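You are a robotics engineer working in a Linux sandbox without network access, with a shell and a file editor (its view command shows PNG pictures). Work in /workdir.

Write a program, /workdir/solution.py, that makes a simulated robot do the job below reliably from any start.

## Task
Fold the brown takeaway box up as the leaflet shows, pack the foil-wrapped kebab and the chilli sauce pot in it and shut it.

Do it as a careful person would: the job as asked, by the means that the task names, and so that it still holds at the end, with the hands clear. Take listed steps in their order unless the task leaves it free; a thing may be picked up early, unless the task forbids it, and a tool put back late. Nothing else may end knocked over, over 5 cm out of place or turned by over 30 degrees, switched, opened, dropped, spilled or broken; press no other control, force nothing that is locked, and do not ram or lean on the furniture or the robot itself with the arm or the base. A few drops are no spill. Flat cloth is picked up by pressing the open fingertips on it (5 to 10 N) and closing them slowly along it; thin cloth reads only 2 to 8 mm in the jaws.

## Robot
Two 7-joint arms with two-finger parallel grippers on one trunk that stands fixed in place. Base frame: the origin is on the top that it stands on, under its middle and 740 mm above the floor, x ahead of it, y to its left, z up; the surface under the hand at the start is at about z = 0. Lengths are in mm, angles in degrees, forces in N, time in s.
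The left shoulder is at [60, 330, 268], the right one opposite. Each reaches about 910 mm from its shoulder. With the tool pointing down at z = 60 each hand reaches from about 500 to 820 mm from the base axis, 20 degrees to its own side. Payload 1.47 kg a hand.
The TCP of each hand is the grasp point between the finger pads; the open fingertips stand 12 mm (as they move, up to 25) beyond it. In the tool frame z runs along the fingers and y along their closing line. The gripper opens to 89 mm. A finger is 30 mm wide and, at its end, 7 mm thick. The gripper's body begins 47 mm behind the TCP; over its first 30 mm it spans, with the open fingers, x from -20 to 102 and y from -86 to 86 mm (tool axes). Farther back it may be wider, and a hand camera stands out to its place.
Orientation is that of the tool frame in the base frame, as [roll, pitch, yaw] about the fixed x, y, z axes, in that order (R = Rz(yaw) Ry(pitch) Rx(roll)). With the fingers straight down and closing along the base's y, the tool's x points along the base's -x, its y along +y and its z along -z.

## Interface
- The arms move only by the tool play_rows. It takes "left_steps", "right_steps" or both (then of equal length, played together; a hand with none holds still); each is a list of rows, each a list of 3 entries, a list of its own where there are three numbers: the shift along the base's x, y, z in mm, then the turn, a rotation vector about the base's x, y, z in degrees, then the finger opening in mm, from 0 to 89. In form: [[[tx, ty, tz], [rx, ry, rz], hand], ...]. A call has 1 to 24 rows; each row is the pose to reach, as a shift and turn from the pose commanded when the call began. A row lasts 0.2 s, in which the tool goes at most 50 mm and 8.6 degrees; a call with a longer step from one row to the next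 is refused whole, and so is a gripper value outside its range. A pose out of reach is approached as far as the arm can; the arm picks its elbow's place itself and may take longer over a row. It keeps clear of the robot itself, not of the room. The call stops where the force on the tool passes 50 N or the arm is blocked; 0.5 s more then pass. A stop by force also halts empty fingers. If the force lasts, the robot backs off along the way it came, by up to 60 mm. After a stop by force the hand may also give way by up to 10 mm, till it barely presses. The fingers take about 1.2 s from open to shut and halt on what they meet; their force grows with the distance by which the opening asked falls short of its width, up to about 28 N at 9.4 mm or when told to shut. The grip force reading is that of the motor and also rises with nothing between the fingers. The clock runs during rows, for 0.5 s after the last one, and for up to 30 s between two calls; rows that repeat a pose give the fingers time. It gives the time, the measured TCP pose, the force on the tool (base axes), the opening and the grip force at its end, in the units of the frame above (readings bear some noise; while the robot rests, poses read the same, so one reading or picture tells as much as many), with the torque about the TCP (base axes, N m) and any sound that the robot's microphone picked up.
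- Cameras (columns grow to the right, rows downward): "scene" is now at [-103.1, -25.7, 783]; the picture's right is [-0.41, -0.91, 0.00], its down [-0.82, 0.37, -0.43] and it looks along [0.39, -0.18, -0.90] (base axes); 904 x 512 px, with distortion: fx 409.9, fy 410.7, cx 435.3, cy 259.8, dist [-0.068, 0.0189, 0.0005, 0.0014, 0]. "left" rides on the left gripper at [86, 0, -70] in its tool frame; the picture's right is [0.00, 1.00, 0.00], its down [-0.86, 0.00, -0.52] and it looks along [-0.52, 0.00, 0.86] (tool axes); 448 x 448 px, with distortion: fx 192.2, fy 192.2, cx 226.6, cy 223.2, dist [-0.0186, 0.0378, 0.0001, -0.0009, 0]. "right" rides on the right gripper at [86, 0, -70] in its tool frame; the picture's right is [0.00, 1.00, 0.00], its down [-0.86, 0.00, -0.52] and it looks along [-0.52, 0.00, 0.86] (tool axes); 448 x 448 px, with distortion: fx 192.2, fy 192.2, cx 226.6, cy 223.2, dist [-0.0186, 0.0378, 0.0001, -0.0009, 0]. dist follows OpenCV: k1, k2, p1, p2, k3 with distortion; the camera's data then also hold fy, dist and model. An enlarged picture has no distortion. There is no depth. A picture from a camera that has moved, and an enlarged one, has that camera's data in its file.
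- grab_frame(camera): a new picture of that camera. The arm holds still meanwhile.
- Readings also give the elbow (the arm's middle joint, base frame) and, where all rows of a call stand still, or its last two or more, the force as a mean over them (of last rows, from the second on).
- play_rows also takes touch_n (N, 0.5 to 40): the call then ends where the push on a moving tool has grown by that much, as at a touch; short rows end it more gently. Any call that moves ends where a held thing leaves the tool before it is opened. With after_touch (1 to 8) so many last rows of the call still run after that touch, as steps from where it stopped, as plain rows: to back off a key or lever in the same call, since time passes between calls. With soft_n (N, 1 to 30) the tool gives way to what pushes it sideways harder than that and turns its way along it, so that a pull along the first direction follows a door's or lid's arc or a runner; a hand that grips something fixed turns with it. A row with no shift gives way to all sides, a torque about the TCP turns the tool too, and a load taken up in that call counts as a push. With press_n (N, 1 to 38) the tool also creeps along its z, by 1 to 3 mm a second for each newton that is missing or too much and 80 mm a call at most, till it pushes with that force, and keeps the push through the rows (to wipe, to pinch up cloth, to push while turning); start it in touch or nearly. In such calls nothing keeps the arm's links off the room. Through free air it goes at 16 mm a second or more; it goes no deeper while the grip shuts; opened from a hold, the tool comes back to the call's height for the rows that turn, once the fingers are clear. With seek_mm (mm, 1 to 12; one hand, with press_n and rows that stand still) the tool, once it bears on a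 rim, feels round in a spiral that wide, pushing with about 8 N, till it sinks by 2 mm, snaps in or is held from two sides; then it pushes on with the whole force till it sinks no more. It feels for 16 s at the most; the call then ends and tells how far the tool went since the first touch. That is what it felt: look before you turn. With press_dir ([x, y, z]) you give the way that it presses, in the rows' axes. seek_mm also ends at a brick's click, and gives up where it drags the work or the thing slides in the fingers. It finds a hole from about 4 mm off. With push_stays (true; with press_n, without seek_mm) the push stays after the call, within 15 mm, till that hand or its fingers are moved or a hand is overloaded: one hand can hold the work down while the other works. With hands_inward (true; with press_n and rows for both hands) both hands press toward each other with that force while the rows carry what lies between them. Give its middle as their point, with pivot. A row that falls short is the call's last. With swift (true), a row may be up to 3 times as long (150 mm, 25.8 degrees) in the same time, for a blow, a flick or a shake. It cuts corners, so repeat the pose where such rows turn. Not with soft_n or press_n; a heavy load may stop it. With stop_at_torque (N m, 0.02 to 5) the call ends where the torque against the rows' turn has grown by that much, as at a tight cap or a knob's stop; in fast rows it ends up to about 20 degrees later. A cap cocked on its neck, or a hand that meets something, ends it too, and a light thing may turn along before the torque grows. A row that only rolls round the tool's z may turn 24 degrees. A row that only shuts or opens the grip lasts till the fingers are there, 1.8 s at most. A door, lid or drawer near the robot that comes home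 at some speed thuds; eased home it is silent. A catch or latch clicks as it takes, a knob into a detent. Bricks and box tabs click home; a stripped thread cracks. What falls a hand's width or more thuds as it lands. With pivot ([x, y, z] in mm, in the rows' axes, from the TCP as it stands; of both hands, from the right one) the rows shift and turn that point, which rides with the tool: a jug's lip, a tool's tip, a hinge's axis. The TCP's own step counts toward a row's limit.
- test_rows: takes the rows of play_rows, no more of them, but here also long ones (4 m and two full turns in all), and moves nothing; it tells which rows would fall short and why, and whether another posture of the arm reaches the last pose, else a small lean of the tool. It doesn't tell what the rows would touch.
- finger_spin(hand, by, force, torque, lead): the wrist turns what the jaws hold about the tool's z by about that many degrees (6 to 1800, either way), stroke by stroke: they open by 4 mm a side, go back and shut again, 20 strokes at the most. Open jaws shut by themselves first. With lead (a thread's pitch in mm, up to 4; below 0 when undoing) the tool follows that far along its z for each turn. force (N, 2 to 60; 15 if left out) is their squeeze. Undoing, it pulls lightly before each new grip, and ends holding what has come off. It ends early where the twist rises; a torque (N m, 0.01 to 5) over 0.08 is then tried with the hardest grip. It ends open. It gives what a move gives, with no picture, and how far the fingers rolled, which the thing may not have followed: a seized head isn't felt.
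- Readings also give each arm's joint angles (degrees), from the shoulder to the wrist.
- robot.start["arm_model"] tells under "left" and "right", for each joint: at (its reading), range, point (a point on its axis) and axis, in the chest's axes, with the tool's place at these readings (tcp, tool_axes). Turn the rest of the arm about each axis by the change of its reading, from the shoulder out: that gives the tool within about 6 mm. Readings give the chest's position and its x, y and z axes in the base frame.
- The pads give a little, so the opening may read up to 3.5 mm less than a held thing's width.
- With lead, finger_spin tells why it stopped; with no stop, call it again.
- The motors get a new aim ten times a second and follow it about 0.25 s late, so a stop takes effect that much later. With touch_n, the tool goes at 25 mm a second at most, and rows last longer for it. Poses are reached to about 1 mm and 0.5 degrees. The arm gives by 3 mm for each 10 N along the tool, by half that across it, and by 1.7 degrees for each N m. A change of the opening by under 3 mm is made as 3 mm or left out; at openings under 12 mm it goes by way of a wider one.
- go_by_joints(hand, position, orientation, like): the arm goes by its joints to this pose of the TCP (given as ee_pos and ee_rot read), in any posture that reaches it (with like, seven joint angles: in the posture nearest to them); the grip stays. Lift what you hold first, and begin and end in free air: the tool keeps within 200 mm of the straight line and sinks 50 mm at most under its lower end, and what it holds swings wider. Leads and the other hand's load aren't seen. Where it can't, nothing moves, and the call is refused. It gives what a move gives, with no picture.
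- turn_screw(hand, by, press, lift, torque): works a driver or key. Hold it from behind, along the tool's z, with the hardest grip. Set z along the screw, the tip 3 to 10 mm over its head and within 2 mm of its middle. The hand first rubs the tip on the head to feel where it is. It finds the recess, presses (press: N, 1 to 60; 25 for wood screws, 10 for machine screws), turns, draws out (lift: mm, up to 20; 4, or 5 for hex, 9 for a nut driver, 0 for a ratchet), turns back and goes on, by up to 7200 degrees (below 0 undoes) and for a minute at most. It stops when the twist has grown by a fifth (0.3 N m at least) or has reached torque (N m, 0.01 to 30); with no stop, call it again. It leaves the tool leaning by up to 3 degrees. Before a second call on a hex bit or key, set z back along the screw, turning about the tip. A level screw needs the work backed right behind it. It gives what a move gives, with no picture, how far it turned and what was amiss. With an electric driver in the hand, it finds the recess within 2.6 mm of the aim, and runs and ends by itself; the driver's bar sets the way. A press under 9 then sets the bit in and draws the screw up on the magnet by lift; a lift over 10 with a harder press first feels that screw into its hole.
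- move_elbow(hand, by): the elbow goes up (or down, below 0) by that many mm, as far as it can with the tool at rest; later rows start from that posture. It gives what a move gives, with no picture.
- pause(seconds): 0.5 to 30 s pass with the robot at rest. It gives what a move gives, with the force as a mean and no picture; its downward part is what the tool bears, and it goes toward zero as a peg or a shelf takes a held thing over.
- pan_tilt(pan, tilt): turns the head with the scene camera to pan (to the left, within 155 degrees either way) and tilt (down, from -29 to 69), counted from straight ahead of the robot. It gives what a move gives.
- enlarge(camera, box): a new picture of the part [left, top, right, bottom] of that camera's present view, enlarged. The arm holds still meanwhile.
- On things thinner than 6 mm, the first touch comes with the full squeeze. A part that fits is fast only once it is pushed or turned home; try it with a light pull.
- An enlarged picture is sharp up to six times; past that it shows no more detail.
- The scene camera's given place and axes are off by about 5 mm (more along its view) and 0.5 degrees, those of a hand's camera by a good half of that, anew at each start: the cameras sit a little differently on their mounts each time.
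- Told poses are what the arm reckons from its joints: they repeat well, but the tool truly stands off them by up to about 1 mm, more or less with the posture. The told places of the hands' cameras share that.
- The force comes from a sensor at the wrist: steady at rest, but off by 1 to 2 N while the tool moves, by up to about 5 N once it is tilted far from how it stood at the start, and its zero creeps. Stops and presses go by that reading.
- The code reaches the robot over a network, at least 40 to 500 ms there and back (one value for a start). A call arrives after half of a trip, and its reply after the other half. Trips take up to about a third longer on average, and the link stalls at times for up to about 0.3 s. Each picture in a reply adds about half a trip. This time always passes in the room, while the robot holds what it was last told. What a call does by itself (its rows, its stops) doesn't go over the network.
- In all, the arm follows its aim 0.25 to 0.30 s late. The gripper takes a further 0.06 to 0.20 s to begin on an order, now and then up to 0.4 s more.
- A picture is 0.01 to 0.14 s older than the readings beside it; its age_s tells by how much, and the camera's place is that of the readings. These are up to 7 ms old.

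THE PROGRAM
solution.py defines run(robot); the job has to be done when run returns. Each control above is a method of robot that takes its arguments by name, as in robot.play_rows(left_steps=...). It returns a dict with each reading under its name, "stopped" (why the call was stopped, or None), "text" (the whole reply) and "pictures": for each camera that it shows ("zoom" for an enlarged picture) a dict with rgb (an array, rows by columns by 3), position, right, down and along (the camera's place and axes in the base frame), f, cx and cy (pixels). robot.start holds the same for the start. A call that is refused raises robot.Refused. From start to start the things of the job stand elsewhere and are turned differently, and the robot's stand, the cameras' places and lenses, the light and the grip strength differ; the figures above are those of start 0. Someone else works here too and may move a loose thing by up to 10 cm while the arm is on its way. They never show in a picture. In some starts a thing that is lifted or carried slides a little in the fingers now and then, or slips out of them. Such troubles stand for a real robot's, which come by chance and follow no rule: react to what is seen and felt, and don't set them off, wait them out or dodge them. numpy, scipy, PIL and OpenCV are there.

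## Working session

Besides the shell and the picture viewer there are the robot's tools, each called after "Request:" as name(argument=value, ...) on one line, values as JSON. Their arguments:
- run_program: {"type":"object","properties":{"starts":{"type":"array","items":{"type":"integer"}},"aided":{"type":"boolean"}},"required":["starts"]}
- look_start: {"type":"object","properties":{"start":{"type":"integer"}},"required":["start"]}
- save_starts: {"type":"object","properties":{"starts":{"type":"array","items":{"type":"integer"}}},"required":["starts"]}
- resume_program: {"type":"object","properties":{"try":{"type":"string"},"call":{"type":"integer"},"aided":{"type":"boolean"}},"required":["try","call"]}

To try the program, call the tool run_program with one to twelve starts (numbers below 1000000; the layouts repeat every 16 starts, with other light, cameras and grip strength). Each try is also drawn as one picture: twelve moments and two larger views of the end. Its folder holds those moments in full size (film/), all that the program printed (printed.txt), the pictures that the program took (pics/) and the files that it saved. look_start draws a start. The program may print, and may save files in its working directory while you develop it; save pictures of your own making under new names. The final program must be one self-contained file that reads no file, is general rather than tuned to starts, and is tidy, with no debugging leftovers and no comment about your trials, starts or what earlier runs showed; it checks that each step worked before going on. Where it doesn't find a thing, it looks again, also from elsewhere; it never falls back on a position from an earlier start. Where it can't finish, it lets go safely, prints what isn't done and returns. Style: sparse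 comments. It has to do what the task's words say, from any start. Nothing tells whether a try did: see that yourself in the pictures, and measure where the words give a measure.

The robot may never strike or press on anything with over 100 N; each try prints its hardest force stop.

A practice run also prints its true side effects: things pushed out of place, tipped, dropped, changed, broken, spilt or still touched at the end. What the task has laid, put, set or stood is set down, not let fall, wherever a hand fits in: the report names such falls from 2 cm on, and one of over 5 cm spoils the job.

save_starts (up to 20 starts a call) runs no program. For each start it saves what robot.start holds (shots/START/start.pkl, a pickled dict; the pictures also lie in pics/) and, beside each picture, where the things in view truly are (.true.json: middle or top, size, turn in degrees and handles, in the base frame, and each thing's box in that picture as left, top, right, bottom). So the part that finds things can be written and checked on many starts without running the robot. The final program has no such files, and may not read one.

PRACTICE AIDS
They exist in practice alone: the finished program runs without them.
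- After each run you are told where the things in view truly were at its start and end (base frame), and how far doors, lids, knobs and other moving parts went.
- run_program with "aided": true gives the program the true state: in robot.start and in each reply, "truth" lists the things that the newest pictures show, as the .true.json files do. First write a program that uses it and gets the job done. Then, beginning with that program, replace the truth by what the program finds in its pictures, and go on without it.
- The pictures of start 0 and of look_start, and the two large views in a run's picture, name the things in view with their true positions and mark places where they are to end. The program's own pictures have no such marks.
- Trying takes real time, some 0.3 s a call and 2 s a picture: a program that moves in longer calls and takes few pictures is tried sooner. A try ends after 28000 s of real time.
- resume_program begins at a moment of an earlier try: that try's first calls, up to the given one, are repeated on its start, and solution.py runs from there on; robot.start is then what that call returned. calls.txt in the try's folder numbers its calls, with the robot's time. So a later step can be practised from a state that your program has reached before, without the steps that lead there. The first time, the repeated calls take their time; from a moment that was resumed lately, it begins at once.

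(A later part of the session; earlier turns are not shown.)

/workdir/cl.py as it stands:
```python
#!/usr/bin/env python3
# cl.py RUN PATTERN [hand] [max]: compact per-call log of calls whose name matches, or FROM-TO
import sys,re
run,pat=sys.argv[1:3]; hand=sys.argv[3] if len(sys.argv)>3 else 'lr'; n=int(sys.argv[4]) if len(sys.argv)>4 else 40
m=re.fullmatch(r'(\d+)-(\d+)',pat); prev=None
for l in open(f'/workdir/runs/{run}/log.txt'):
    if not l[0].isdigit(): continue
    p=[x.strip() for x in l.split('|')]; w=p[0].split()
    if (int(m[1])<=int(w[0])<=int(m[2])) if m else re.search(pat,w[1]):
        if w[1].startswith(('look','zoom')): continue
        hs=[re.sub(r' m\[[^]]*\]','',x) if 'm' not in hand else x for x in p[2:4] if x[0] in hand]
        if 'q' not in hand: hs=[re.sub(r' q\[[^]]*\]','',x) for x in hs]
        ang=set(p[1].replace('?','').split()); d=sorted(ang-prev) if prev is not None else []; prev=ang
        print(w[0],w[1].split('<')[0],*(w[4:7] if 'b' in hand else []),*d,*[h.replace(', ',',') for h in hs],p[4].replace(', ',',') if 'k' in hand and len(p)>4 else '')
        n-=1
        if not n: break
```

Request:
run_program(starts=[22,23,25,26,27,31], aided=true)

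```text
start 22: the program ran to its end; ended at 773 s after 339 calls; force stops 0; side effects: none; picture: runs/068_start22/film.png
truly, at the start (base frame, mm): brown takeaway box middle [246.0, 185.0, 1.0], turned 97.0 degrees; foil-wrapped kebab middle [240.0, -250.0, 15.0], turned 29.0 degrees; brown takeaway box inside top [242.0, 185.0, 2.0], turned 97.0 degrees; chilli sauce pot middle [159.0, 508.0, 14.0], turned 153.0 degrees; pickle pot middle [85.0, 490.0, 14.0], turned 90.0 degrees; brown takeaway box left front ear middle [352.0, 71.0, 1.0], turned to -0.0 degrees (shut 90.0, open 0.0); brown takeaway box left inner wall middle [270.0, -8.0, 1.0], turned to 0.0 degrees (shut 90.0, open 0.0); brown takeaway box left wall top middle [266.0, 23.0, 1.0], turned to 0.0 degrees (shut 90.0, open 0.0); brown takeaway box left outer wall middle [262.0, 55.0, 1.0], turned to 0.0 degrees (shut 90.0, open 0.0); brown takeaway box front wall middle [338.0, 197.0, 1.0], turned to 0.0 degrees (shut 90.0, open 0.0); garlic sauce pot middle [285.0, 490.0, 14.0], turned 90.0 degrees; brown takeaway box right inner wall middle [222.0, 379.0, 1.0], turned to 0.0 degrees (shut 90.0, open 0.0); brown takeaway box left back ear middle [170.0, 48.0, 1.0], turned to 0.0 degrees (shut 90.0, open 0.0)
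truly, at the end (base frame, mm): brown takeaway box middle [297.0, 1.0, 1.0], turned -90.0 degrees; garlic sauce pot middle [285.0, 490.0, 14.0], turned 90.0 degrees; brown takeaway box right wall top middle [296.0, -98.0, 61.0], turned to 88.7 degrees (shut 90.0, open 0.0); brown takeaway box left wall top middle [297.0, 100.0, 61.0], turned to 89.0 degrees (shut 90.0, open 0.0); brown takeaway box right outer wall middle [296.0, -100.0, 31.0], turned to 89.6 degrees (shut 90.0, open 0.0); brown takeaway box right lid wing middle [295.0, -90.0, 36.0], turned to 93.1 degrees (shut 90.0, open 0.0); brown takeaway box right inner wall middle [296.0, -95.0, 32.0], turned to 90.6 degrees (shut 90.0, open 0.0); brown takeaway box left outer wall middle [297.0, 102.0, 31.0], turned to 89.6 degrees (shut 90.0, open 0.0); brown takeaway box left lid wing middle [296.0, 92.0, 36.0], turned to 93.5 degrees (shut 90.0, open 0.0); brown takeaway box left inner wall middle [297.0, 97.0, 32.0], turned to 90.4 degrees (shut 90.0, open 0.0); brown takeaway box right front ear middle [261.0, -98.0, 30.0], turned to 89.6 degrees (shut 90.0, open 0.0); brown takeaway box left front ear middle [262.0, 100.0, 30.0], turned to 89.6 degrees (shut 90.0, open 0.0); brown takeaway box lid middle [297.0, 1.0, 59.0], turned to 90.9 degrees (shut 90.0, open 0.0); pickle pot middle [85.0, 490.0, 14.0], turned 90.0 degrees; brown takeaway box back wall middle [360.0, 1.0, 31.0], turned to 91.0 degrees (shut 90.0, open 0.0)
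truly, parts that move: brown takeaway box left front ear turns from 90 (shut) to 0 (open) degrees: -0 at the start, -19.1 to 151 on the way, 89.6 at the end; brown takeaway box left inner wall turns from 90 (shut) to 0 (open) degrees: 0 at the start, 0 to 106.8 on the way, 90.4 at the end; brown takeaway box left wall top turns from 90 (shut) to 0 (open) degrees: 0 at the start, 0 to 100.8 on the way, 89 at the end; brown takeaway box left outer wall turns from 90 (shut) to 0 (open) degrees: 0 at the start, 0 to 90.4 on the way, 89.6 at the end; brown takeaway box front wall turns from 90 (shut) to 0 (open) degrees: 0 at the start, 0 to 148.9 on the way, 89.4 at the end; brown takeaway box right inner wall turns from 90 (shut) to 0 (open) degrees: 0 at the start, 0 to 104.9 on the way, 90.6 at the end; brown takeaway box left back ear turns from 90 (shut) to 0 (open) degrees: 0 at the start, -27.6 to 152.5 on the way, 89.6 at the end; brown takeaway box right front ear turns from 90 (shut) to 0 (open) degrees: -0 at the start, -19.1 to 154.5 on the way, 89.6 at the end
 #225 spot kebab [-10.  -2.] -4
DONE #339 t773

start 23: the program ran to its end; ended at 881 s after 360 calls; force stops 0; side effects: none; picture: runs/068_start23/film.png
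truly, at the start (base frame, mm): brown takeaway box middle [222.0, 207.0, 1.0], turned 99.0 degrees; foil-wrapped kebab middle [171.0, -240.0, 15.0], turned -18.0 degrees; brown takeaway box inside top [218.0, 206.0, 2.0], turned 99.0 degrees; chilli sauce pot middle [156.0, 563.0, 14.0], turned -7.0 degrees; brown takeaway box left front ear middle [332.0, 96.0, 1.0], turned to -0.0 degrees (shut 90.0, open 0.0); pickle pot middle [85.0, 490.0, 14.0], turned 90.0 degrees; brown takeaway box left inner wall middle [252.0, 14.0, 1.0], turned to 0.0 degrees (shut 90.0, open 0.0); brown takeaway box left wall top middle [247.0, 46.0, 1.0], turned to 0.0 degrees (shut 90.0, open 0.0); brown takeaway box left outer wall middle [242.0, 77.0, 1.0], turned to 0.0 degrees (shut 90.0, open 0.0); brown takeaway box front wall middle [314.0, 221.0, 1.0], turned to 0.0 degrees (shut 90.0, open 0.0); garlic sauce pot middle [285.0, 490.0, 14.0], turned 90.0 degrees; brown takeaway box right inner wall middle [192.0, 400.0, 1.0], turned to 0.0 degrees (shut 90.0, open 0.0); brown takeaway box left back ear middle [150.0, 68.0, 1.0], turned to 0.0 degrees (shut 90.0, open 0.0); brown takeaway box right wall top middle [197.0, 368.0, 1.0], turned to 0.0 degrees (shut 90.0, open 0.0); brown takeaway box right back ear middle [111.0, 318.0, 1.0], turned to 0.0 degrees (shut 90.0, open 0.0); brown takeaway box right outer wall middle [202.0, 336.0, 1.0], turned to 0.0 degrees (shut 90.0, open 0.0)
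truly, at the end (base frame, mm): garlic sauce pot middle [285.0, 490.0, 14.0], turned 90.0 degrees; brown takeaway box right wall top middle [293.0, -96.0, 61.0], turned to 87.7 degrees (shut 90.0, open 0.0); brown takeaway box left wall top middle [293.0, 101.0, 61.0], turned to 87.8 degrees (shut 90.0, open 0.0); brown takeaway box right outer wall middle [293.0, -98.0, 31.0], turned to 89.6 degrees (shut 90.0, open 0.0); brown takeaway box left outer wall middle [293.0, 104.0, 31.0], turned to 89.6 degrees (shut 90.0, open 0.0); brown takeaway box right lid wing middle [292.0, -89.0, 36.0], turned to 92.9 degrees (shut 90.0, open 0.0); brown takeaway box right inner wall middle [293.0, -93.0, 32.0], turned to 91.6 degrees (shut 90.0, open 0.0); brown takeaway box left lid wing middle [291.0, 94.0, 36.0], turned to 93.6 degrees (shut 90.0, open 0.0); brown takeaway box left inner wall middle [293.0, 98.0, 32.0], turned to 91.5 degrees (shut 90.0, open 0.0); brown takeaway box right front ear middle [258.0, -96.0, 30.0], turned to 89.6 degrees (shut 90.0, open 0.0); brown takeaway box left front ear middle [257.0, 101.0, 30.0], turned to 89.6 degrees (shut 90.0, open 0.0); brown takeaway box lid middle [293.0, 3.0, 59.0], turned to 90.8 degrees (shut 90.0, open 0.0); pickle pot middle [85.0, 490.0, 14.0], turned 90.0 degrees; brown takeaway box back wall middle [356.0, 3.0, 31.0], turned to 91.0 degrees (shut 90.0, open 0.0)
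truly, parts that move: brown takeaway box left front ear turns from 90 (shut) to 0 (open) degrees: -0 at the start, -21.1 to 151.4 on the way, 89.6 at the end; brown takeaway box left inner wall turns from 90 (shut) to 0 (open) degrees: 0 at the start, 0 to 105.5 on the way, 91.5 at the end; brown takeaway box left wall top turns from 90 (shut) to 0 (open) degrees: 0 at the start, 0 to 100.3 on the way, 87.8 at the end; brown takeaway box left outer wall turns from 90 (shut) to 0 (open) degrees: 0 at the start, 0 to 90.4 on the way, 89.6 at the end; brown takeaway box front wall turns from 90 (shut) to 0 (open) degrees: 0 at the start, 0 to 149.6 on the way, 89.3 at the end; brown takeaway box right inner wall turns from 90 (shut) to 0 (open) degrees: 0 at the start, 0 to 106.2 on the way, 91.6 at the end; brown takeaway box left back ear turns from 90 (shut) to 0 (open) degrees: 0 at the start, -27.6 to 151.9 on the way, 89.6 at the end; brown takeaway box right wall top turns from 90 (shut) to 0 (open) degrees: 0 at the start, -0.2 to 103.3 on the way, 87.7 at the end
   [230] left hand would fall short: row 1, 2, 3, 4, 5, 6 (row 1: the arm would meet the other arm; short by 87.0 mm and 0.0 degrees; another posture of the arm reaches the last pose)
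   [232] left hand would fall short: row 1, 2, 3, 4, 5, 6 (row 1: the arm would meet the other arm; short by 112.0 mm and 0.0 degrees; another posture of the arm reaches the last pose)
   [234] left hand would fall short: row 1, 2, 3, 4 (row 1: the arm would meet the other arm; short by 57.0 mm and 0.0 degrees; another posture of the arm reaches the last pose)
   [236] left hand would fall short: row 1, 2 (row 1: the arm would meet the other arm; short by 25.0 mm and 0.0 degrees; another posture of the arm reaches the last pose)
   [238] left hand would fall short: row 1, 2, 3, 4 (row 1: the arm would meet the other arm; short by 93.0 mm and 0.0 degrees; another posture of the arm reaches the last pose)
   [240] left hand would fall short: row 1, 2, 3, 4 (row 1: the arm would meet the other arm; short by 65.0 mm and 0.0 degrees; another posture of the arm reaches the last pose)
   [242] left hand would fall short: row 1, 2 (row 1: the arm would meet the other arm; short by 32.0 mm and 0.0 degrees; another posture of the arm reaches the last pose)
DONE #360 t879

start 25: the program ran to its end; ended at 852 s after 348 calls; force stops 0; side effects: none; picture: runs/068_start25/film.png
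truly, at the start (base frame, mm): brown takeaway box middle [265.0, -114.0, 1.0], turned 70.0 degrees; foil-wrapped kebab middle [183.0, -478.0, 15.0], turned 14.0 degrees; brown takeaway box inside top [261.0, -112.0, 2.0], turned 70.0 degrees; chilli sauce pot middle [158.0, 138.0, 14.0], turned 15.0 degrees; brown takeaway box right front ear middle [396.0, -27.0, 1.0], turned to -0.0 degrees (shut 90.0, open 0.0); brown takeaway box front wall middle [352.0, -146.0, 1.0], turned to 0.0 degrees (shut 90.0, open 0.0); brown takeaway box right outer wall middle [311.0, 9.0, 1.0], turned to 0.0 degrees (shut 90.0, open 0.0); brown takeaway box right wall top middle [322.0, 39.0, 1.0], turned to 0.0 degrees (shut 90.0, open 0.0); brown takeaway box right inner wall middle [333.0, 69.0, 1.0], turned to 0.0 degrees (shut 90.0, open 0.0); brown takeaway box left front ear middle [307.0, -265.0, 1.0], turned to -0.0 degrees (shut 90.0, open 0.0); brown takeaway box right back ear middle [223.0, 37.0, 1.0], turned to 0.0 degrees (shut 90.0, open 0.0); brown takeaway box back wall middle [177.0, -81.0, 1.0], turned to -0.0 degrees (shut 90.0, open 0.0); brown takeaway box left outer wall middle [219.0, -237.0, 1.0], turned to 0.0 degrees (shut 90.0, open 0.0); garlic sauce pot middle [285.0, 190.0, 14.0], turned 90.0 degrees; tea strainer middle [15.0, -965.0, 22.0], turned 90.0 degrees; brown takeaway box left wall top middle [208.0, -267.0, 1.0], turned to 0.0 degrees (shut 90.0, open 0.0)
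truly, at the end (base frame, mm): brown takeaway box middle [294.0, -25.0, 1.0], turned -89.0 degrees; garlic sauce pot middle [285.0, 190.0, 14.0], turned 90.0 degrees; brown takeaway box right wall top middle [296.0, -124.0, 61.0], turned to 88.1 degrees (shut 90.0, open 0.0); brown takeaway box right outer wall middle [296.0, -126.0, 31.0], turned to 89.6 degrees (shut 90.0, open 0.0); brown takeaway box right lid wing middle [295.0, -116.0, 36.0], turned to 93.2 degrees (shut 90.0, open 0.0); brown takeaway box right inner wall middle [296.0, -121.0, 32.0], turned to 91.2 degrees (shut 90.0, open 0.0); brown takeaway box left wall top middle [292.0, 74.0, 61.0], turned to 88.7 degrees (shut 90.0, open 0.0); brown takeaway box right front ear middle [261.0, -124.0, 30.0], turned to 89.6 degrees (shut 90.0, open 0.0); brown takeaway box left outer wall middle [292.0, 76.0, 31.0], turned to 89.6 degrees (shut 90.0, open 0.0); brown takeaway box left inner wall middle [292.0, 71.0, 32.0], turned to 90.6 degrees (shut 90.0, open 0.0); brown takeaway box left lid wing middle [291.0, 66.0, 36.0], turned to 93.9 degrees (shut 90.0, open 0.0); brown takeaway box left front ear middle [257.0, 73.0, 30.0], turned to 89.6 degrees (shut 90.0, open 0.0); brown takeaway box lid middle [294.0, -25.0, 59.0], turned to 90.9 degrees (shut 90.0, open 0.0); brown takeaway box back wall middle [357.0, -24.0, 31.0], turned to 91.0 degrees (shut 90.0, open 0.0); pickle pot middle [85.0, 190.0, 14.0], turned 90.0 degrees
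truly, parts that move: brown takeaway box right front ear turns from 90 (shut) to 0 (open) degrees: -0 at the start, -21.3 to 147.6 on the way, 89.6 at the end; brown takeaway box front wall turns from 90 (shut) to 0 (open) degrees: 0 at the start, 0 to 149.7 on the way, 89.4 at the end; brown takeaway box right outer wall turns from 90 (shut) to 0 (open) degrees: 0 at the start, 0 to 90.4 on the way, 89.6 at the end; brown takeaway box right wall top turns from 90 (shut) to 0 (open) degrees: 0 at the start, 0 to 100.7 on the way, 88.1 at the end; brown takeaway box right inner wall turns from 90 (shut) to 0 (open) degrees: 0 at the start, 0 to 103.4 on the way, 91.2 at the end; brown takeaway box left front ear turns from 90 (shut) to 0 (open) degrees: -0 at the start, -21.3 to 150.3 on the way, 89.6 at the end; brown takeaway box right back ear turns from 90 (shut) to 0 (open) degrees: 0 at the start, -25.8 to 152.6 on the way, 89.6 at the end; brown takeaway box back wall turns from 90 (shut) to 0 (open) degrees: -0 at the start, -1.1 to 150.8 on the way, 91 at the end
   [213] right hand out of reach, approached as far as the arm can: row 8 (row 8: the arm would meet the robot's body; short by 1.0 mm and 6.0 degrees)
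!! 9 #213 a pose was out of reach @ play back=89 front=90 Lbackear=90? Lfrontear=90? Linner=91? Louter=90? Lwalltop=89? Rbackear=90 Rfrontear=90 Rinner=91 Router=90 Rwalltop=88
DONE #348 t850

start 26: the program ran to its end; ended at 822 s after 333 calls; force stops 0; side effects: none; picture: runs/068_start26/film.png
truly, at the start (base frame, mm): brown takeaway box middle [217.0, 190.0, 1.0], turned 71.0 degrees; foil-wrapped kebab middle [193.0, -187.0, 15.0], turned -135.0 degrees; brown takeaway box inside top [213.0, 191.0, 2.0], turned 71.0 degrees; chilli sauce pot middle [194.0, 545.0, 14.0], turned -157.0 degrees; brown takeaway box front wall middle [305.0, 159.0, 1.0], turned to 0.0 degrees (shut 90.0, open 0.0); brown takeaway box left front ear middle [262.0, 40.0, 1.0], turned to -0.0 degrees (shut 90.0, open 0.0); pickle pot middle [85.0, 490.0, 14.0], turned 90.0 degrees; brown takeaway box right front ear middle [346.0, 279.0, 1.0], turned to -0.0 degrees (shut 90.0, open 0.0); brown takeaway box left outer wall middle [174.0, 67.0, 1.0], turned to 0.0 degrees (shut 90.0, open 0.0); brown takeaway box left wall top middle [163.0, 36.0, 1.0], turned to 0.0 degrees (shut 90.0, open 0.0); brown takeaway box right outer wall middle [260.0, 314.0, 1.0], turned to 0.0 degrees (shut 90.0, open 0.0); garlic sauce pot middle [285.0, 490.0, 14.0], turned 90.0 degrees; brown takeaway box left inner wall middle [152.0, 6.0, 1.0], turned to 0.0 degrees (shut 90.0, open 0.0); brown takeaway box right wall top middle [271.0, 344.0, 1.0], turned to 0.0 degrees (shut 90.0, open 0.0); brown takeaway box right lid wing middle [78.0, 361.0, 1.0], turned to 0.0 degrees (shut 90.0, open 0.0); brown takeaway box right inner wall middle [282.0, 374.0, 1.0],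 turned to 0.0 degrees (shut 90.0, open 0.0)
truly, at the end (base frame, mm): brown takeaway box middle [297.0, 2.0, 1.0], turned -90.0 degrees; garlic sauce pot middle [285.0, 490.0, 14.0], turned 90.0 degrees; brown takeaway box right wall top middle [297.0, -97.0, 61.0], turned to 87.4 degrees (shut 90.0, open 0.0); brown takeaway box left wall top middle [297.0, 101.0, 61.0], turned to 87.6 degrees (shut 90.0, open 0.0); brown takeaway box right outer wall middle [297.0, -99.0, 31.0], turned to 89.6 degrees (shut 90.0, open 0.0); brown takeaway box right lid wing middle [296.0, -90.0, 36.0], turned to 92.4 degrees (shut 90.0, open 0.0); brown takeaway box right inner wall middle [297.0, -94.0, 32.0], turned to 91.9 degrees (shut 90.0, open 0.0); brown takeaway box left outer wall middle [297.0, 103.0, 31.0], turned to 89.6 degrees (shut 90.0, open 0.0); brown takeaway box left lid wing middle [295.0, 93.0, 36.0], turned to 93.8 degrees (shut 90.0, open 0.0); brown takeaway box left inner wall middle [297.0, 98.0, 32.0], turned to 91.7 degrees (shut 90.0, open 0.0); brown takeaway box right front ear middle [262.0, -97.0, 30.0], turned to 89.6 degrees (shut 90.0, open 0.0); brown takeaway box left front ear middle [261.0, 100.0, 30.0], turned to 89.6 degrees (shut 90.0, open 0.0); brown takeaway box lid middle [297.0, 2.0, 59.0], turned to 90.8 degrees (shut 90.0, open 0.0); pickle pot middle [85.0, 490.0, 14.0], turned 90.0 degrees; brown takeaway box back wall middle [360.0, 2.0, 31.0], turned to 91.0 degrees (shut 90.0, open 0.0)
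truly, parts that move: brown takeaway box front wall turns from 90 (shut) to 0 (open) degrees: 0 at the start, 0 to 151 on the way, 89.3 at the end; brown takeaway box left front ear turns from 90 (shut) to 0 (open) degrees: -0 at the start, -25.1 to 152.3 on the way, 89.6 at the end; brown takeaway box right front ear turns from 90 (shut) to 0 (open) degrees: -0 at the start, -25.1 to 150.2 on the way, 89.6 at the end; brown takeaway box left outer wall turns from 90 (shut) to 0 (open) degrees: 0 at the start, -0.1 to 90.4 on the way, 89.6 at the end; brown takeaway box left wall top turns from 90 (shut) to 0 (open) degrees: 0 at the start, 0 to 103.1 on the way, 87.6 at the end; brown takeaway box right outer wall turns from 90 (shut) to 0 (open) degrees: 0 at the start, -1.7 to 90.4 on the way, 89.6 at the end; brown takeaway box left inner wall turns from 90 (shut) to 0 (open) degrees: 0 at the start, 0 to 105.9 on the way, 91.7 at the end; brown takeaway box right wall top turns from 90 (shut) to 0 (open) degrees: 0 at the start, -0.2 to 100.4 on the way, 87.4 at the end
DONE #333 t821

start 27: the program ran to its end; ended at 782 s after 339 calls; force stops 0; side effects: none; picture: runs/068_start27/film.png
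truly, at the start (base frame, mm): brown takeaway box middle [236.0, 120.0, 1.0], turned 86.0 degrees; foil-wrapped kebab middle [113.0, -177.0, 15.0], turned 54.0 degrees; brown takeaway box inside top [232.0, 121.0, 2.0], turned 86.0 degrees; chilli sauce pot middle [222.0, 621.0, 14.0], turned -136.0 degrees; brown takeaway box front wall middle [329.0, 113.0, 1.0], turned to 0.0 degrees (shut 90.0, open 0.0); pickle pot middle [85.0, 490.0, 14.0], turned 90.0 degrees; brown takeaway box left front ear middle [318.0, -13.0, 1.0], turned to -0.0 degrees (shut 90.0, open 0.0); brown takeaway box right front ear middle [337.0, 240.0, 1.0], turned to -0.0 degrees (shut 90.0, open 0.0); brown takeaway box left outer wall middle [226.0, -10.0, 1.0], turned to 0.0 degrees (shut 90.0, open 0.0); garlic sauce pot middle [285.0, 490.0, 14.0], turned 90.0 degrees; brown takeaway box left wall top middle [223.0, -42.0, 1.0], turned to 0.0 degrees (shut 90.0, open 0.0); brown takeaway box right outer wall middle [246.0, 251.0, 1.0], turned to 0.0 degrees (shut 90.0, open 0.0); brown takeaway box left inner wall middle [221.0, -74.0, 1.0], turned to 0.0 degrees (shut 90.0, open 0.0); brown takeaway box right wall top middle [249.0, 283.0, 1.0], turned to 0.0 degrees (shut 90.0, open 0.0); brown takeaway box right inner wall middle [251.0, 315.0, 1.0], turned to 0.0 degrees (shut 90.0, open 0.0); brown takeaway box back wall middle [143.0, 128.0, 1.0], turned to -0.0 degrees (shut 90.0, open 0.0)
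truly, at the end (base frame, mm): brown takeaway box middle [297.0, 0.0, 1.0], turned -91.0 degrees; garlic sauce pot middle [285.0, 490.0, 14.0], turned 90.0 degrees; brown takeaway box right wall top middle [296.0, -98.0, 61.0], turned to 87.3 degrees (shut 90.0, open 0.0); brown takeaway box left wall top middle [298.0, 99.0, 61.0], turned to 87.6 degrees (shut 90.0, open 0.0); brown takeaway box right outer wall middle [296.0, -101.0, 31.0], turned to 89.6 degrees (shut 90.0, open 0.0); brown takeaway box right inner wall middle [296.0, -95.0, 32.0], turned to 92.0 degrees (shut 90.0, open 0.0); brown takeaway box right lid wing middle [295.0, -91.0, 36.0], turned to 93.7 degrees (shut 90.0, open 0.0); brown takeaway box left outer wall middle [298.0, 101.0, 31.0], turned to 89.6 degrees (shut 90.0, open 0.0); brown takeaway box left lid wing middle [297.0, 92.0, 36.0], turned to 92.9 degrees (shut 90.0, open 0.0); brown takeaway box left inner wall middle [298.0, 96.0, 32.0], turned to 91.7 degrees (shut 90.0, open 0.0); brown takeaway box right front ear middle [261.0, -98.0, 30.0], turned to 89.6 degrees (shut 90.0, open 0.0); brown takeaway box left front ear middle [263.0, 99.0, 30.0], turned to 89.6 degrees (shut 90.0, open 0.0); brown takeaway box lid middle [297.0, 0.0, 59.0], turned to 90.9 degrees (shut 90.0, open 0.0); pickle pot middle [85.0, 490.0, 14.0], turned 90.0 degrees; brown takeaway box back wall middle [360.0, 0.0, 31.0], turned to 91.0 degrees (shut 90.0, open 0.0)
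truly, parts that move: brown takeaway box front wall turns from 90 (shut) to 0 (open) degrees: 0 at the start, 0 to 149.2 on the way, 89.4 at the end; brown takeaway box left front ear turns from 90 (shut) to 0 (open) degrees: -0 at the start, -19.9 to 150.8 on the way, 89.6 at the end; brown takeaway box right front ear turns from 90 (shut) to 0 (open) degrees: -0 at the start, -19.9 to 151 on the way, 89.6 at the end; brown takeaway box left outer wall turns from 90 (shut) to 0 (open) degrees: 0 at the start, 0 to 90.4 on the way, 89.6 at the end; brown takeaway box left wall top turns from 90 (shut) to 0 (open) degrees: 0 at the start, 0 to 103.4 on the way, 87.6 at the end; brown takeaway box right outer wall turns from 90 (shut) to 0 (open) degrees: 0 at the start, -0.9 to 90.4 on the way, 89.6 at the end; brown takeaway box left inner wall turns from 90 (shut) to 0 (open) degrees: 0 at the start, 0 to 105.1 on the way, 91.7 at the end; brown takeaway box right wall top turns from 90 (shut) to 0 (open) degrees: 0 at the start, -0.2 to 103.4 on the way, 87.3 at the end
DONE #339 t781

start 31: the program ran to its end; ended at 811 s after 334 calls; force stops 0; side effects: none; picture: runs/068_start31/film.png
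truly, at the start (base frame, mm): brown takeaway box middle [184.0, 177.0, 1.0], turned 98.0 degrees; foil-wrapped kebab middle [247.0, -222.0, 15.0], turned 56.0 degrees; brown takeaway box inside top [180.0, 176.0, 2.0], turned 98.0 degrees; chilli sauce pot middle [235.0, 566.0, 14.0], turned -114.0 degrees; brown takeaway box left front ear middle [292.0, 63.0, 1.0], turned to -0.0 degrees (shut 90.0, open 0.0); brown takeaway box front wall middle [276.0, 189.0, 1.0], turned to 0.0 degrees (shut 90.0, open 0.0); brown takeaway box left wall top middle [206.0, 15.0, 1.0], turned to 0.0 degrees (shut 90.0, open 0.0); brown takeaway box left outer wall middle [201.0, 47.0, 1.0], turned to 0.0 degrees (shut 90.0, open 0.0); brown takeaway box left inner wall middle [210.0, -17.0, 1.0], turned to 0.0 degrees (shut 90.0, open 0.0); pickle pot middle [35.0, 440.0, 14.0], turned 90.0 degrees; garlic sauce pot middle [235.0, 440.0, 14.0], turned 90.0 degrees; brown takeaway box left back ear middle [110.0, 39.0, 1.0], turned to 0.0 degrees (shut 90.0, open 0.0); brown takeaway box right front ear middle [258.0, 315.0, 1.0], turned to -0.0 degrees (shut 90.0, open 0.0); brown takeaway box right inner wall middle [158.0, 370.0, 1.0], turned to 0.0 degrees (shut 90.0, open 0.0); brown takeaway box back wall middle [91.0, 164.0, 1.0], turned to -0.0 degrees (shut 90.0, open 0.0)
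truly, at the end (base frame, mm): brown takeaway box middle [282.0, 1.0, 1.0], turned -90.0 degrees; garlic sauce pot middle [235.0, 440.0, 14.0], turned 90.0 degrees; brown takeaway box right wall top middle [282.0, -97.0, 61.0], turned to 87.7 degrees (shut 90.0, open 0.0); brown takeaway box left wall top middle [283.0, 100.0, 61.0], turned to 88.4 degrees (shut 90.0, open 0.0); brown takeaway box right outer wall middle [282.0, -100.0, 31.0], turned to 89.6 degrees (shut 90.0, open 0.0); brown takeaway box right lid wing middle [281.0, -90.0, 36.0], turned to 93.1 degrees (shut 90.0, open 0.0); brown takeaway box right inner wall middle [282.0, -94.0, 32.0], turned to 91.6 degrees (shut 90.0, open 0.0); brown takeaway box left outer wall middle [283.0, 102.0, 31.0], turned to 89.6 degrees (shut 90.0, open 0.0); brown takeaway box left inner wall middle [283.0, 97.0, 32.0], turned to 90.9 degrees (shut 90.0, open 0.0); brown takeaway box left lid wing middle [281.0, 92.0, 36.0], turned to 94.2 degrees (shut 90.0, open 0.0); brown takeaway box right front ear middle [246.0, -97.0, 30.0], turned to 89.6 degrees (shut 90.0, open 0.0); brown takeaway box left front ear middle [247.0, 100.0, 30.0], turned to 89.6 degrees (shut 90.0, open 0.0); brown takeaway box lid middle [283.0, 1.0, 59.0], turned to 91.1 degrees (shut 90.0, open 0.0); brown takeaway box back wall middle [345.0, 1.0, 31.0], turned to 90.8 degrees (shut 90.0, open 0.0)
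truly, parts that move: brown takeaway box left front ear turns from 90 (shut) to 0 (open) degrees: -0 at the start, -20 to 148 on the way, 89.6 at the end; brown takeaway box front wall turns from 90 (shut) to 0 (open) degrees: 0 at the start, 0 to 149.2 on the way, 89.4 at the end; brown takeaway box left wall top turns from 90 (shut) to 0 (open) degrees: 0 at the start, 0 to 103.3 on the way, 88.4 at the end; brown takeaway box left outer wall turns from 90 (shut) to 0 (open) degrees: 0 at the start, 0 to 90.4 on the way, 89.6 at the end; brown takeaway box left inner wall turns from 90 (shut) to 0 (open) degrees: 0 at the start, 0 to 105.8 on the way, 90.9 at the end; brown takeaway box left back ear turns from 90 (shut) to 0 (open) degrees: 0 at the start, -24.7 to 154.9 on the way, 89.6 at the end; brown takeaway box right front ear turns from 90 (shut) to 0 (open) degrees: -0 at the start, -20 to 149.2 on the way, 89.6 at the end; brown takeaway box right inner wall turns from 90 (shut) to 0 (open) degrees: 0 at the start, 0 to 105.4 on the way, 91.6 at the end
DONE #334 t809
```

View /workdir/runs/068_start25/film.png

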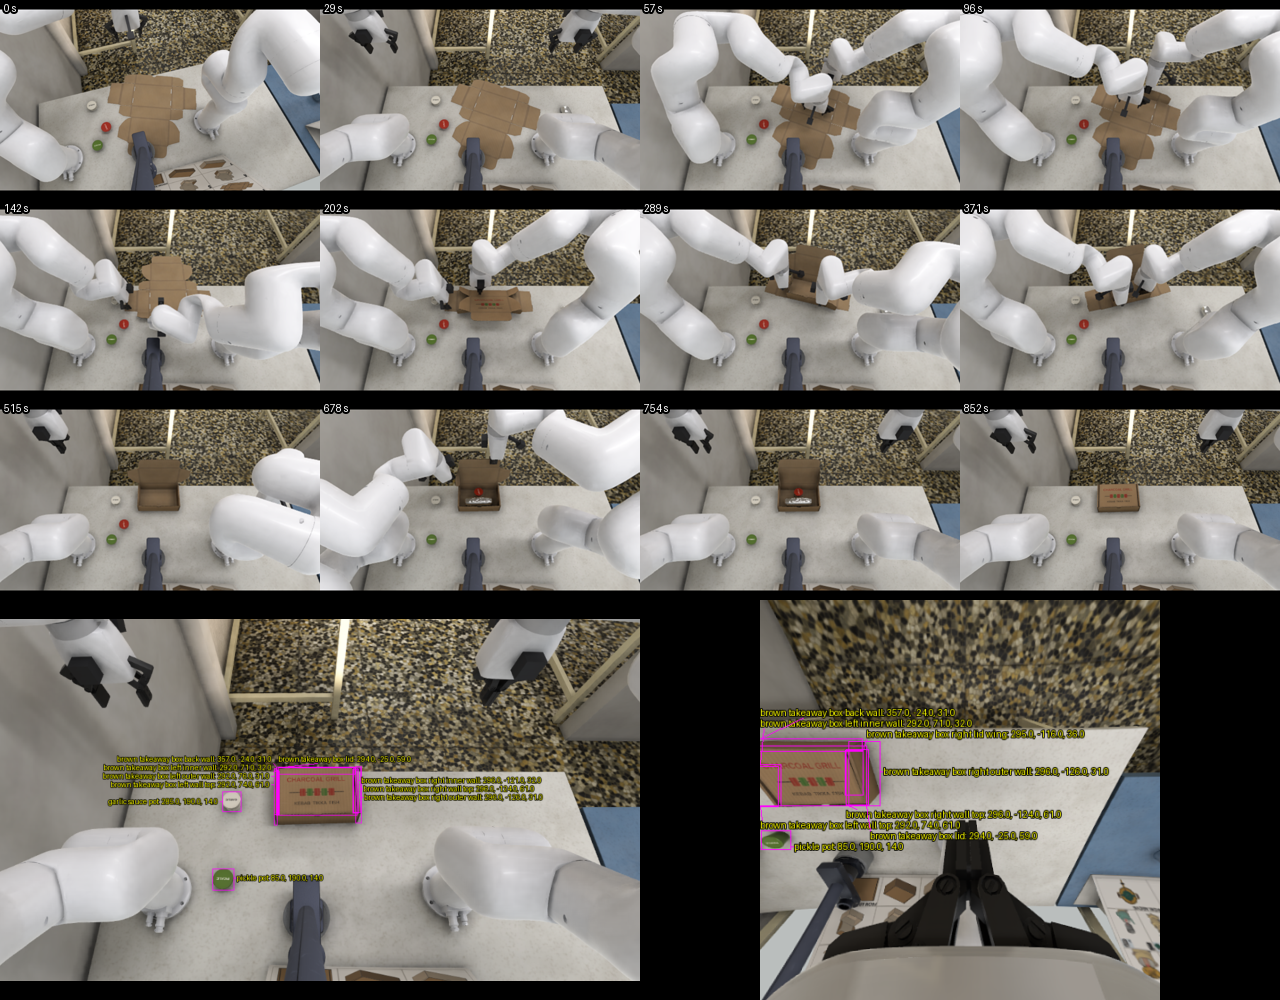

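```bash
cd /workdir && cat runs/068_start25/printed.txt | cut -c1-260 | tail -30; ./cl.py 068_start25 205-222 lrq 30 | cut -c1-230
```

```text
   [213] right hand out of reach, approached as far as the arm can: row 8 (row 8: the arm would meet the robot's body; short by 1.0 mm and 6.0 degrees)
!! 9 #213 a pose was out of reach @ play back=89 front=90 Lbackear=90? Lfrontear=90? Linner=91? Louter=90? Lwalltop=89? Rbackear=90 Rfrontear=90 Rinner=91 Router=90 Rwalltop=88
DONE #348 t850
205 pick l [-61,-372,300] f[-0.0,-0.4,0.0] w0.0 q[-2,-35,0,132,0,83,-3] r [119,453,100] f[-0.1,-0.1,0.9] w69.9 q[-60,-44,29,169,4,63,124] 
207 close_on l [-61,-372,300] f[-0.0,-0.3,-0.1] w0.0 q[-2,-35,0,132,0,83,-3] r [114,455,42] f[-0.1,-0.2,0.8] w69.9 q[-66,-28,35,171,3,47,132] 
208 close_on l [-61,-372,300] f[0.1,-0.4,-0.1] w0.0 q[-2,-35,0,132,0,83,-3] r [114,455,13] f[-0.1,-0.1,0.9] w69.9 q[-70,-20,39,172,-2,38,137] 
209 close_on l [-61,-372,300] f[-0.0,-0.3,-0.1] w0.0 q[-2,-35,0,132,0,83,-3] r [112,455,17] f[-0.2,-0.4,0.8] w39.3 q[-69,-21,39,172,-1,40,137] 
210 bring l [-62,-372,300] f[0.1,-0.3,0.0] w0.0 q[-2,-35,0,132,0,83,-3] r [-11,266,22] f[0.2,0.1,-0.6] w39.3 q[-53,-9,68,154,4,48,161] 
211 bring l [-62,-372,300] f[-0.0,-0.3,-0.1] w0.0 q[-2,-35,0,132,0,83,-3] r [-12,266,22] f[0.0,0.1,-0.8] w39.3 q[-28,-22,57,167,0,34,114] 
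212 bring l [-62,-372,300] f[-0.2,-0.4,-0.1] w0.0 q[-2,-35,0,132,0,83,-3] r [-11,266,22] f[-0.3,0.4,-1.3] w39.3 q[35,-29,-34,179,-75,26,98] 
213 bring l [-62,-372,300] f[0.1,-0.3,0.0] w0.0 q[-2,-35,0,132,0,83,-3] r [-11,266,22] f[0.0,0.2,-0.8] w39.3 q[40,-37,-55,181,-89,28,78] 
214 touch l [-62,-372,300] f[0.1,-0.4,0.1] w0.0 q[-2,-35,0,132,0,83,-3] r [-11,266,12] f[-0.1,0.2,-0.5] w39.3 q[43,-31,-58,179,-96,24,85] 
215 withdraw l [-62,-372,300] f[-0.0,-0.4,-0.1] w0.0 q[-2,-35,0,132,0,83,-3] r [-12,266,10] f[0.0,0.2,0.1] w50.7 q[44,-30,-58,178,-97,23,87] 
216 withdraw l [-62,-372,300] f[-0.1,-0.3,-0.2] w0.0 q[-2,-35,0,132,0,83,-3] r [12,263,77] f[0.0,0.1,0.6] w50.7 q[-47,-43,41,168,-129,-36,139] 
217 withdraw l [-62,-372,300] f[0.1,-0.4,-0.1] w0.0 q[-2,-35,0,132,0,83,-3] r [13,263,279] f[0.1,-0.2,0.0] w50.7 q[-55,-54,29,139,-147,-74,150] 
218 swing l [-61,-372,300] f[-0.0,-0.4,0.0] w0.0 q[-2,-35,0,132,0,83,-3] r [-62,318,300] f[-0.1,0.5,0.3] w50.7 q[-2,-35,0,133,0,82,-3] 
222 grip l [-61,-372,300] f[-0.1,-0.3,-0.1] w0.0 q[-2,-35,0,132,0,83,-3] r [-61,318,300] f[-0.2,0.0,0.3] w69.9 q[-2,-35,0,133,0,82,-3] 
```

```bash
cd /workdir && cat core.py
```

```text
from itertools import product

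import cv2
import numpy as np
from scipy.optimize import least_squares
from scipy.spatial.transform import Rotation

EX, EY, EZ = np.eye(3)
SIDE = {"left": 1, "right": -1}
OTHER = {"left": "right", "right": "left"}
CARD = 1.8
HALF_X, HALF_Y, WALL, LID = 63.5, 100.5, 60.0, 123.5
POT_RADIUS, POT_HEIGHT = 23.5, 28.0


def unit(v):
    v = np.asarray(v, float)
    return v / np.linalg.norm(v)


def sin(deg):
    return np.sin(np.radians(deg))


def cos(deg):
    return np.cos(np.radians(deg))


def rot(axis, deg):
    return Rotation.from_rotvec(unit(axis) * np.radians(deg)).as_matrix()


def rotvec(R):
    return np.degrees(Rotation.from_matrix(R).as_rotvec())


def down(camera_yaw):
    """Tool pointing down, its camera towards the given direction."""
    x = np.array([cos(camera_yaw), sin(camera_yaw), 0.0])
    return np.column_stack([x, np.cross(-EZ, x), -EZ])


def bearing(v):
    return np.degrees(np.arctan2(v[1], v[0]))


def wrap(deg):
    return (deg + 180) % 360 - 180


def split(R):
    """A tool's rotation as a lean (rotation vector) and the direction of its camera."""
    axis = np.cross(-EZ, R[:, 2])
    lean = axis / max(1e-9, np.linalg.norm(axis)) * np.arctan2(np.linalg.norm(axis), -R[2, 2])
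    return np.degrees(lean), bearing(Rotation.from_rotvec(-lean).apply(R[:, 0]))


def tip_length(opening):
    """How far the fingertips stand beyond the TCP."""
    return -29.9 + np.sqrt(55.2 ** 2 - (opening / 2 - 9.3) ** 2)


class Failed(Exception):
    pass


class Slipped(Failed):
    pass


class Unreachable(Failed):
    pass


class Arm:
    def __init__(self, model, chest):
        self.at = np.array(model["at"])
        self.points = np.array(model["point"]) + chest
        self.axes = np.array([unit(a) for a in model["axis"]])
        self.tcp = np.array(model["tcp"]) + chest
        self.tool = Rotation.from_matrix(np.array(model["tool_axes"]).T).as_matrix()
        self.shoulder = self.points[0]

    def outward(self, point):
        return bearing(np.asarray(point)[:2] - self.shoulder[:2])

    def forward(self, q):
        R, t, points, axes = np.eye(3), np.zeros(3), [], []
        turns = Rotation.from_rotvec(self.axes * np.radians(q - self.at)[:, None]).as_matrix()
        for point, axis, turn in zip(self.points, self.axes, turns):
            points.append(R @ point + t)
            axes.append(R @ axis)
            t, R = t + R @ (point - turn @ point), R @ turn
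        return R @ self.tcp + t, R @ self.tool, np.array(points), np.array(axes)

    def links(self, q):
        """Balls (middle, radius) that fill the arm."""
        tcp, tool, points, axes = self.forward(np.array(q, float))
        chain = [self.shoulder * [1, 1, 0], *points[[1, 2, 3, 5, 6]], tcp - 70 * tool[:, 2]]
        shoulder = [(self.shoulder + axes[1] * out, radius) for out, radius in ((-60, 72), (0, 88), (60, 72))]
        return shoulder + [(a + (b - a) * k, 70) for a, b in zip(chain, chain[1:])
                           for k in np.linspace(0, 1, 2 + int(np.linalg.norm(b - a) // 45))]

    def posture(self, p, R, twist=30):
        """Joint angles for a TCP pose with the elbow up. The twist keeps it from sticking out sideways."""
        q = np.array([self.outward(p) * np.sign(self.axes[0][2]) - twist, 0, twist, 120, 0, 50, 0.0])
        for _ in range(80):
            tcp, tool, points, axes = self.forward(q)
            error = np.r_[(p - tcp) / 300, np.radians(rotvec(R @ tool.T)), np.radians(twist - q[2])]
            J = np.vstack([np.cross(axes, tcp - points).T / 300, axes.T, np.eye(7)[2]])
            step = np.linalg.solve(J.T @ J + 1e-4 * np.eye(7), J.T @ error)
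            q += np.degrees(step * min(1, 0.4 / max(1e-9, np.abs(step).max())))
            if np.abs(error).max() < 1e-4:
                break
        q[6] = (q[6] + 180) % 360 - 180
        return q


class Hands:
    """Moves the hands through poses (point between the fingertips, rotation, opening)."""

    def __init__(self, robot):
        self.robot, self.last = robot, robot.start
        chest = np.array(robot.start["chest position"])
        self.arms = {h: Arm(robot.start["arm_model"][h], chest) for h in SIDE}
        self.opening = {h: float(np.clip(round(self.last[h + "_grip_width"]), 0, 89)) for h in SIDE}
        self.aim = {h: self.measured(h) for h in SIDE}
        self.clicks = 0

    def call(self, name, **args):
        try:
            reply = getattr(self.robot, name)(**args)
        except self.robot.Refused as refusal:
            raise Unreachable(f"{name} was refused: {refusal}")
        if "left_ee_pos" in reply:
            self.last = reply
        self.clicks += sum(line.count("click") for line in reply["text"].splitlines() if line.startswith("heard"))
        return reply

    def measured(self, hand):
        R = Rotation.from_euler("xyz", self.last[hand + "_ee_rot"], degrees=True).as_matrix()
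        return np.array(self.last[hand + "_ee_pos"], float), R

    def sync(self, hand):
        self.aim[hand] = self.measured(hand)

    def force(self, hand):
        return np.array(self.last[hand + "_contact_force"], float)

    def width(self, hand):
        return self.last[hand + "_grip_width"]

    def grips(self, hand):
        return self.opening[hand] < 60 and self.width(hand) > self.opening[hand] + (0.8 if self.opening[hand] else 0.3)

    def tip(self, hand):
        p, R = self.measured(hand)
        return p + R[:, 2] * tip_length(self.opening[hand])

    def pose(self, hand):
        p, R = self.aim[hand]
        return p + R[:, 2] * tip_length(self.opening[hand]), R, self.opening[hand]

    def _turn(self, hand, start, end):
        """Lean and camera direction at the start, and their change by the way that the wrist can go."""
        (lean0, yaw0), (lean1, yaw1) = split(start[1]), split(end[1])
        out0, out1 = (self.arms[hand].outward(pose[0]) for pose in (start, end))
        by = wrap(yaw1 - out1) - wrap(yaw0 - out0) + wrap(out1 - out0)
        if abs(by) > 330:
            by = wrap(by)
        return np.r_[lean0[:2], yaw0], np.r_[(lean1 - lean0)[:2], by]

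    def _rows(self, paths, step, turn, start=None):
        now = {h: start or self.pose(h) for h in paths}
        rows = {h: [] for h in paths}
        for i in range(max(map(len, paths.values()))):
            goal = {}
            for h, path in paths.items():
                given = (*path[min(i, len(path) - 1)], None, None)
                goal[h] = [old if new is None else new for old, new in zip(now[h], given)]
            shift = {h: np.asarray(goal[h][0], float) - now[h][0] for h in paths}
            turns = {h: self._turn(h, now[h], goal[h]) for h in paths}
            n = max(1, *(int(np.ceil(max(np.linalg.norm(shift[h]) / step,
                                         (np.hypot(*turns[h][1][:2]) + abs(turns[h][1][2])) / turn) - 1e-3))
                         for h in paths))
            for h in paths:
                for k in np.arange(1, n + 1) / n:
                    a, b, yaw = turns[h][0] + k * turns[h][1]
                    R = Rotation.from_rotvec(np.radians([a, b, 0])).as_matrix() @ down(yaw)
                    opening = now[h][2] + k * (goal[h][2] - now[h][2])
                    rows[h].append((now[h][0] + k * shift[h] - R[:, 2] * tip_length(opening), R, opening))
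                now[h] = (now[h][0] + shift[h], goal[h][1], goal[h][2])
        return rows

    def between(self, hand, start, path, step=70, turn=30):
        """Some of the poses that a hand would pass through."""
        return [(p + R[:, 2] * tip_length(opening), R, opening) for p, R, opening in self._rows({hand: path}, step, turn, start)[hand]]

    def play(self, paths, step=30.0, turn=8.0, loaded=False, **options):
        """Plays the paths together. True if a touch that was asked for ended them."""
        rows = self._rows(paths, step, turn)
        while count := len(next(iter(rows.values()))):
            size = int(np.ceil(count / np.ceil(count / min(24, 170 // turn))))
            steps = {h + "_steps": [[(p - self.aim[h][0]).tolist(), rotvec(R @ self.aim[h][1].T).tolist(), float(g)]
                                    for p, R, g in rows[h][:size]] for h in rows}
            reply = self.call("play_rows", **steps, **options)
            stopped, short = reply["stopped"] or "", "out of reach" in reply["text"]
            for h in rows:
                *self.aim[h], self.opening[h] = rows[h][size - 1]
                if stopped or short or "press_n" in options:
                    self.sync(h)
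            if "as was asked" in stopped:
                return True
            if "held thing left" in stopped and loaded:
                raise Slipped("it slipped from the fingers")
            if "held thing left" in stopped and not short:
                size = int(np.argmin([sum(np.linalg.norm(rows[h][i][0] - self.aim[h][0]) +
                                          5 * np.linalg.norm(rotvec(rows[h][i][1] @ self.aim[h][1].T)) for h in rows)
                                      for i in range(size)]))
            elif short:
                raise Unreachable("a pose was out of reach")
            elif stopped:
                raise Failed("the arm " + stopped)
            rows = {h: rows[h][size:] for h in rows}
        return False

    def move(self, hand, *path, **options):
        return self.play({hand: path}, **options)

    def shift(self, hand, by, **options):
        return self.move(hand, (self.pose(hand)[0] + by,), **options)

    def grip(self, hand, opening):
        p, R = self.aim[hand]
        self.move(hand, (p + R[:, 2] * tip_length(opening), None, opening))

    def swing(self, hand, tip, R, opening=None, twist=30):
        """Goes through free air by the joints."""
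        if opening not in (None, self.opening[hand]):
            self.grip(hand, opening)
        p = np.asarray(tip, float) - R[:, 2] * tip_length(self.opening[hand])
        reply = self.call("go_by_joints", hand=hand, position=p.tolist(),
                          orientation=Rotation.from_matrix(R).as_euler("xyz", degrees=True).tolist(),
                          like=self.arms[hand].posture(p, R, twist).tolist())
        self.sync(hand)
        if reply["stopped"]:
            raise Failed("the arm " + reply["stopped"])

    def line_up(self, hand, first, *path):
        """Swings to the first pose, and tells whether the arm could follow the path from there."""
        try:
            self.swing(hand, *first)
        except Unreachable:
            return False
        (start, tool), turn, steps = self.aim[hand], np.zeros(3), []
        for p, R, opening in self._rows({hand: path}, 400, 70)[hand]:
            short = rotvec(R @ tool.T)
            long = short * (1 - 360 / max(1e-9, np.linalg.norm(short)))
            turn = min(short, long, key=lambda option: np.linalg.norm(option - turn))
            steps.append([(p - start).tolist(), turn.tolist(), float(opening)])
        return "every row is in reach" in self.call("test_rows", **{hand + "_steps": steps[:24]})["text"]

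    def press(self, hand, newtons, direction=-EZ, stays=False, **extra):
        if stays:
            extra["push_stays"] = True
        self.move(hand, *[(None,)] * 4, press_n=newtons, press_dir=unit(direction).tolist(), **extra)

    def touch(self, hand, by, newtons=1.5, step=1.5):
        return self.shift(hand, by, touch_n=newtons, step=step)

    def leave(self, hand, by):
        """Backs out of a contact, after which the aim and the reading agree again."""
        self.shift(hand, by, step=10)
        self.sync(hand)


class Frame:
    """The box's frame: x towards its front wall, y along its length."""

    def __init__(self, x, y, heading):
        self.origin, self.heading, self.R = np.array([x, y, 0.0]), heading, rot(EZ, heading)

    def at(self, x, y, z):
        return self.origin + self.R @ np.array([x, y, z], float)

    def world(self, points):
        return self.origin + np.asarray(points) @ self.R.T

    def local(self, point):
        return (np.asarray(point) - self.origin) @ self.R

    def near(self, other, mm, degrees):
        return np.linalg.norm(self.origin - other.origin) < mm and abs(wrap(self.heading - other.heading)) < degrees

    def side(self, hand):
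        """The sign of y on this hand's side of the box."""
        return SIDE[hand] * (1 if cos(self.heading) > 0 else -1)

    def tool(self, camera_yaw, lean_x=0.0, lean_y=0.0):
        """Tool pointing down, with the wrist leaning towards the box's x and y by so many degrees."""
        lean = Rotation.from_rotvec(np.radians([-lean_y, lean_x, 0.0])).as_matrix()
        return self.R @ lean @ down(camera_yaw)
```

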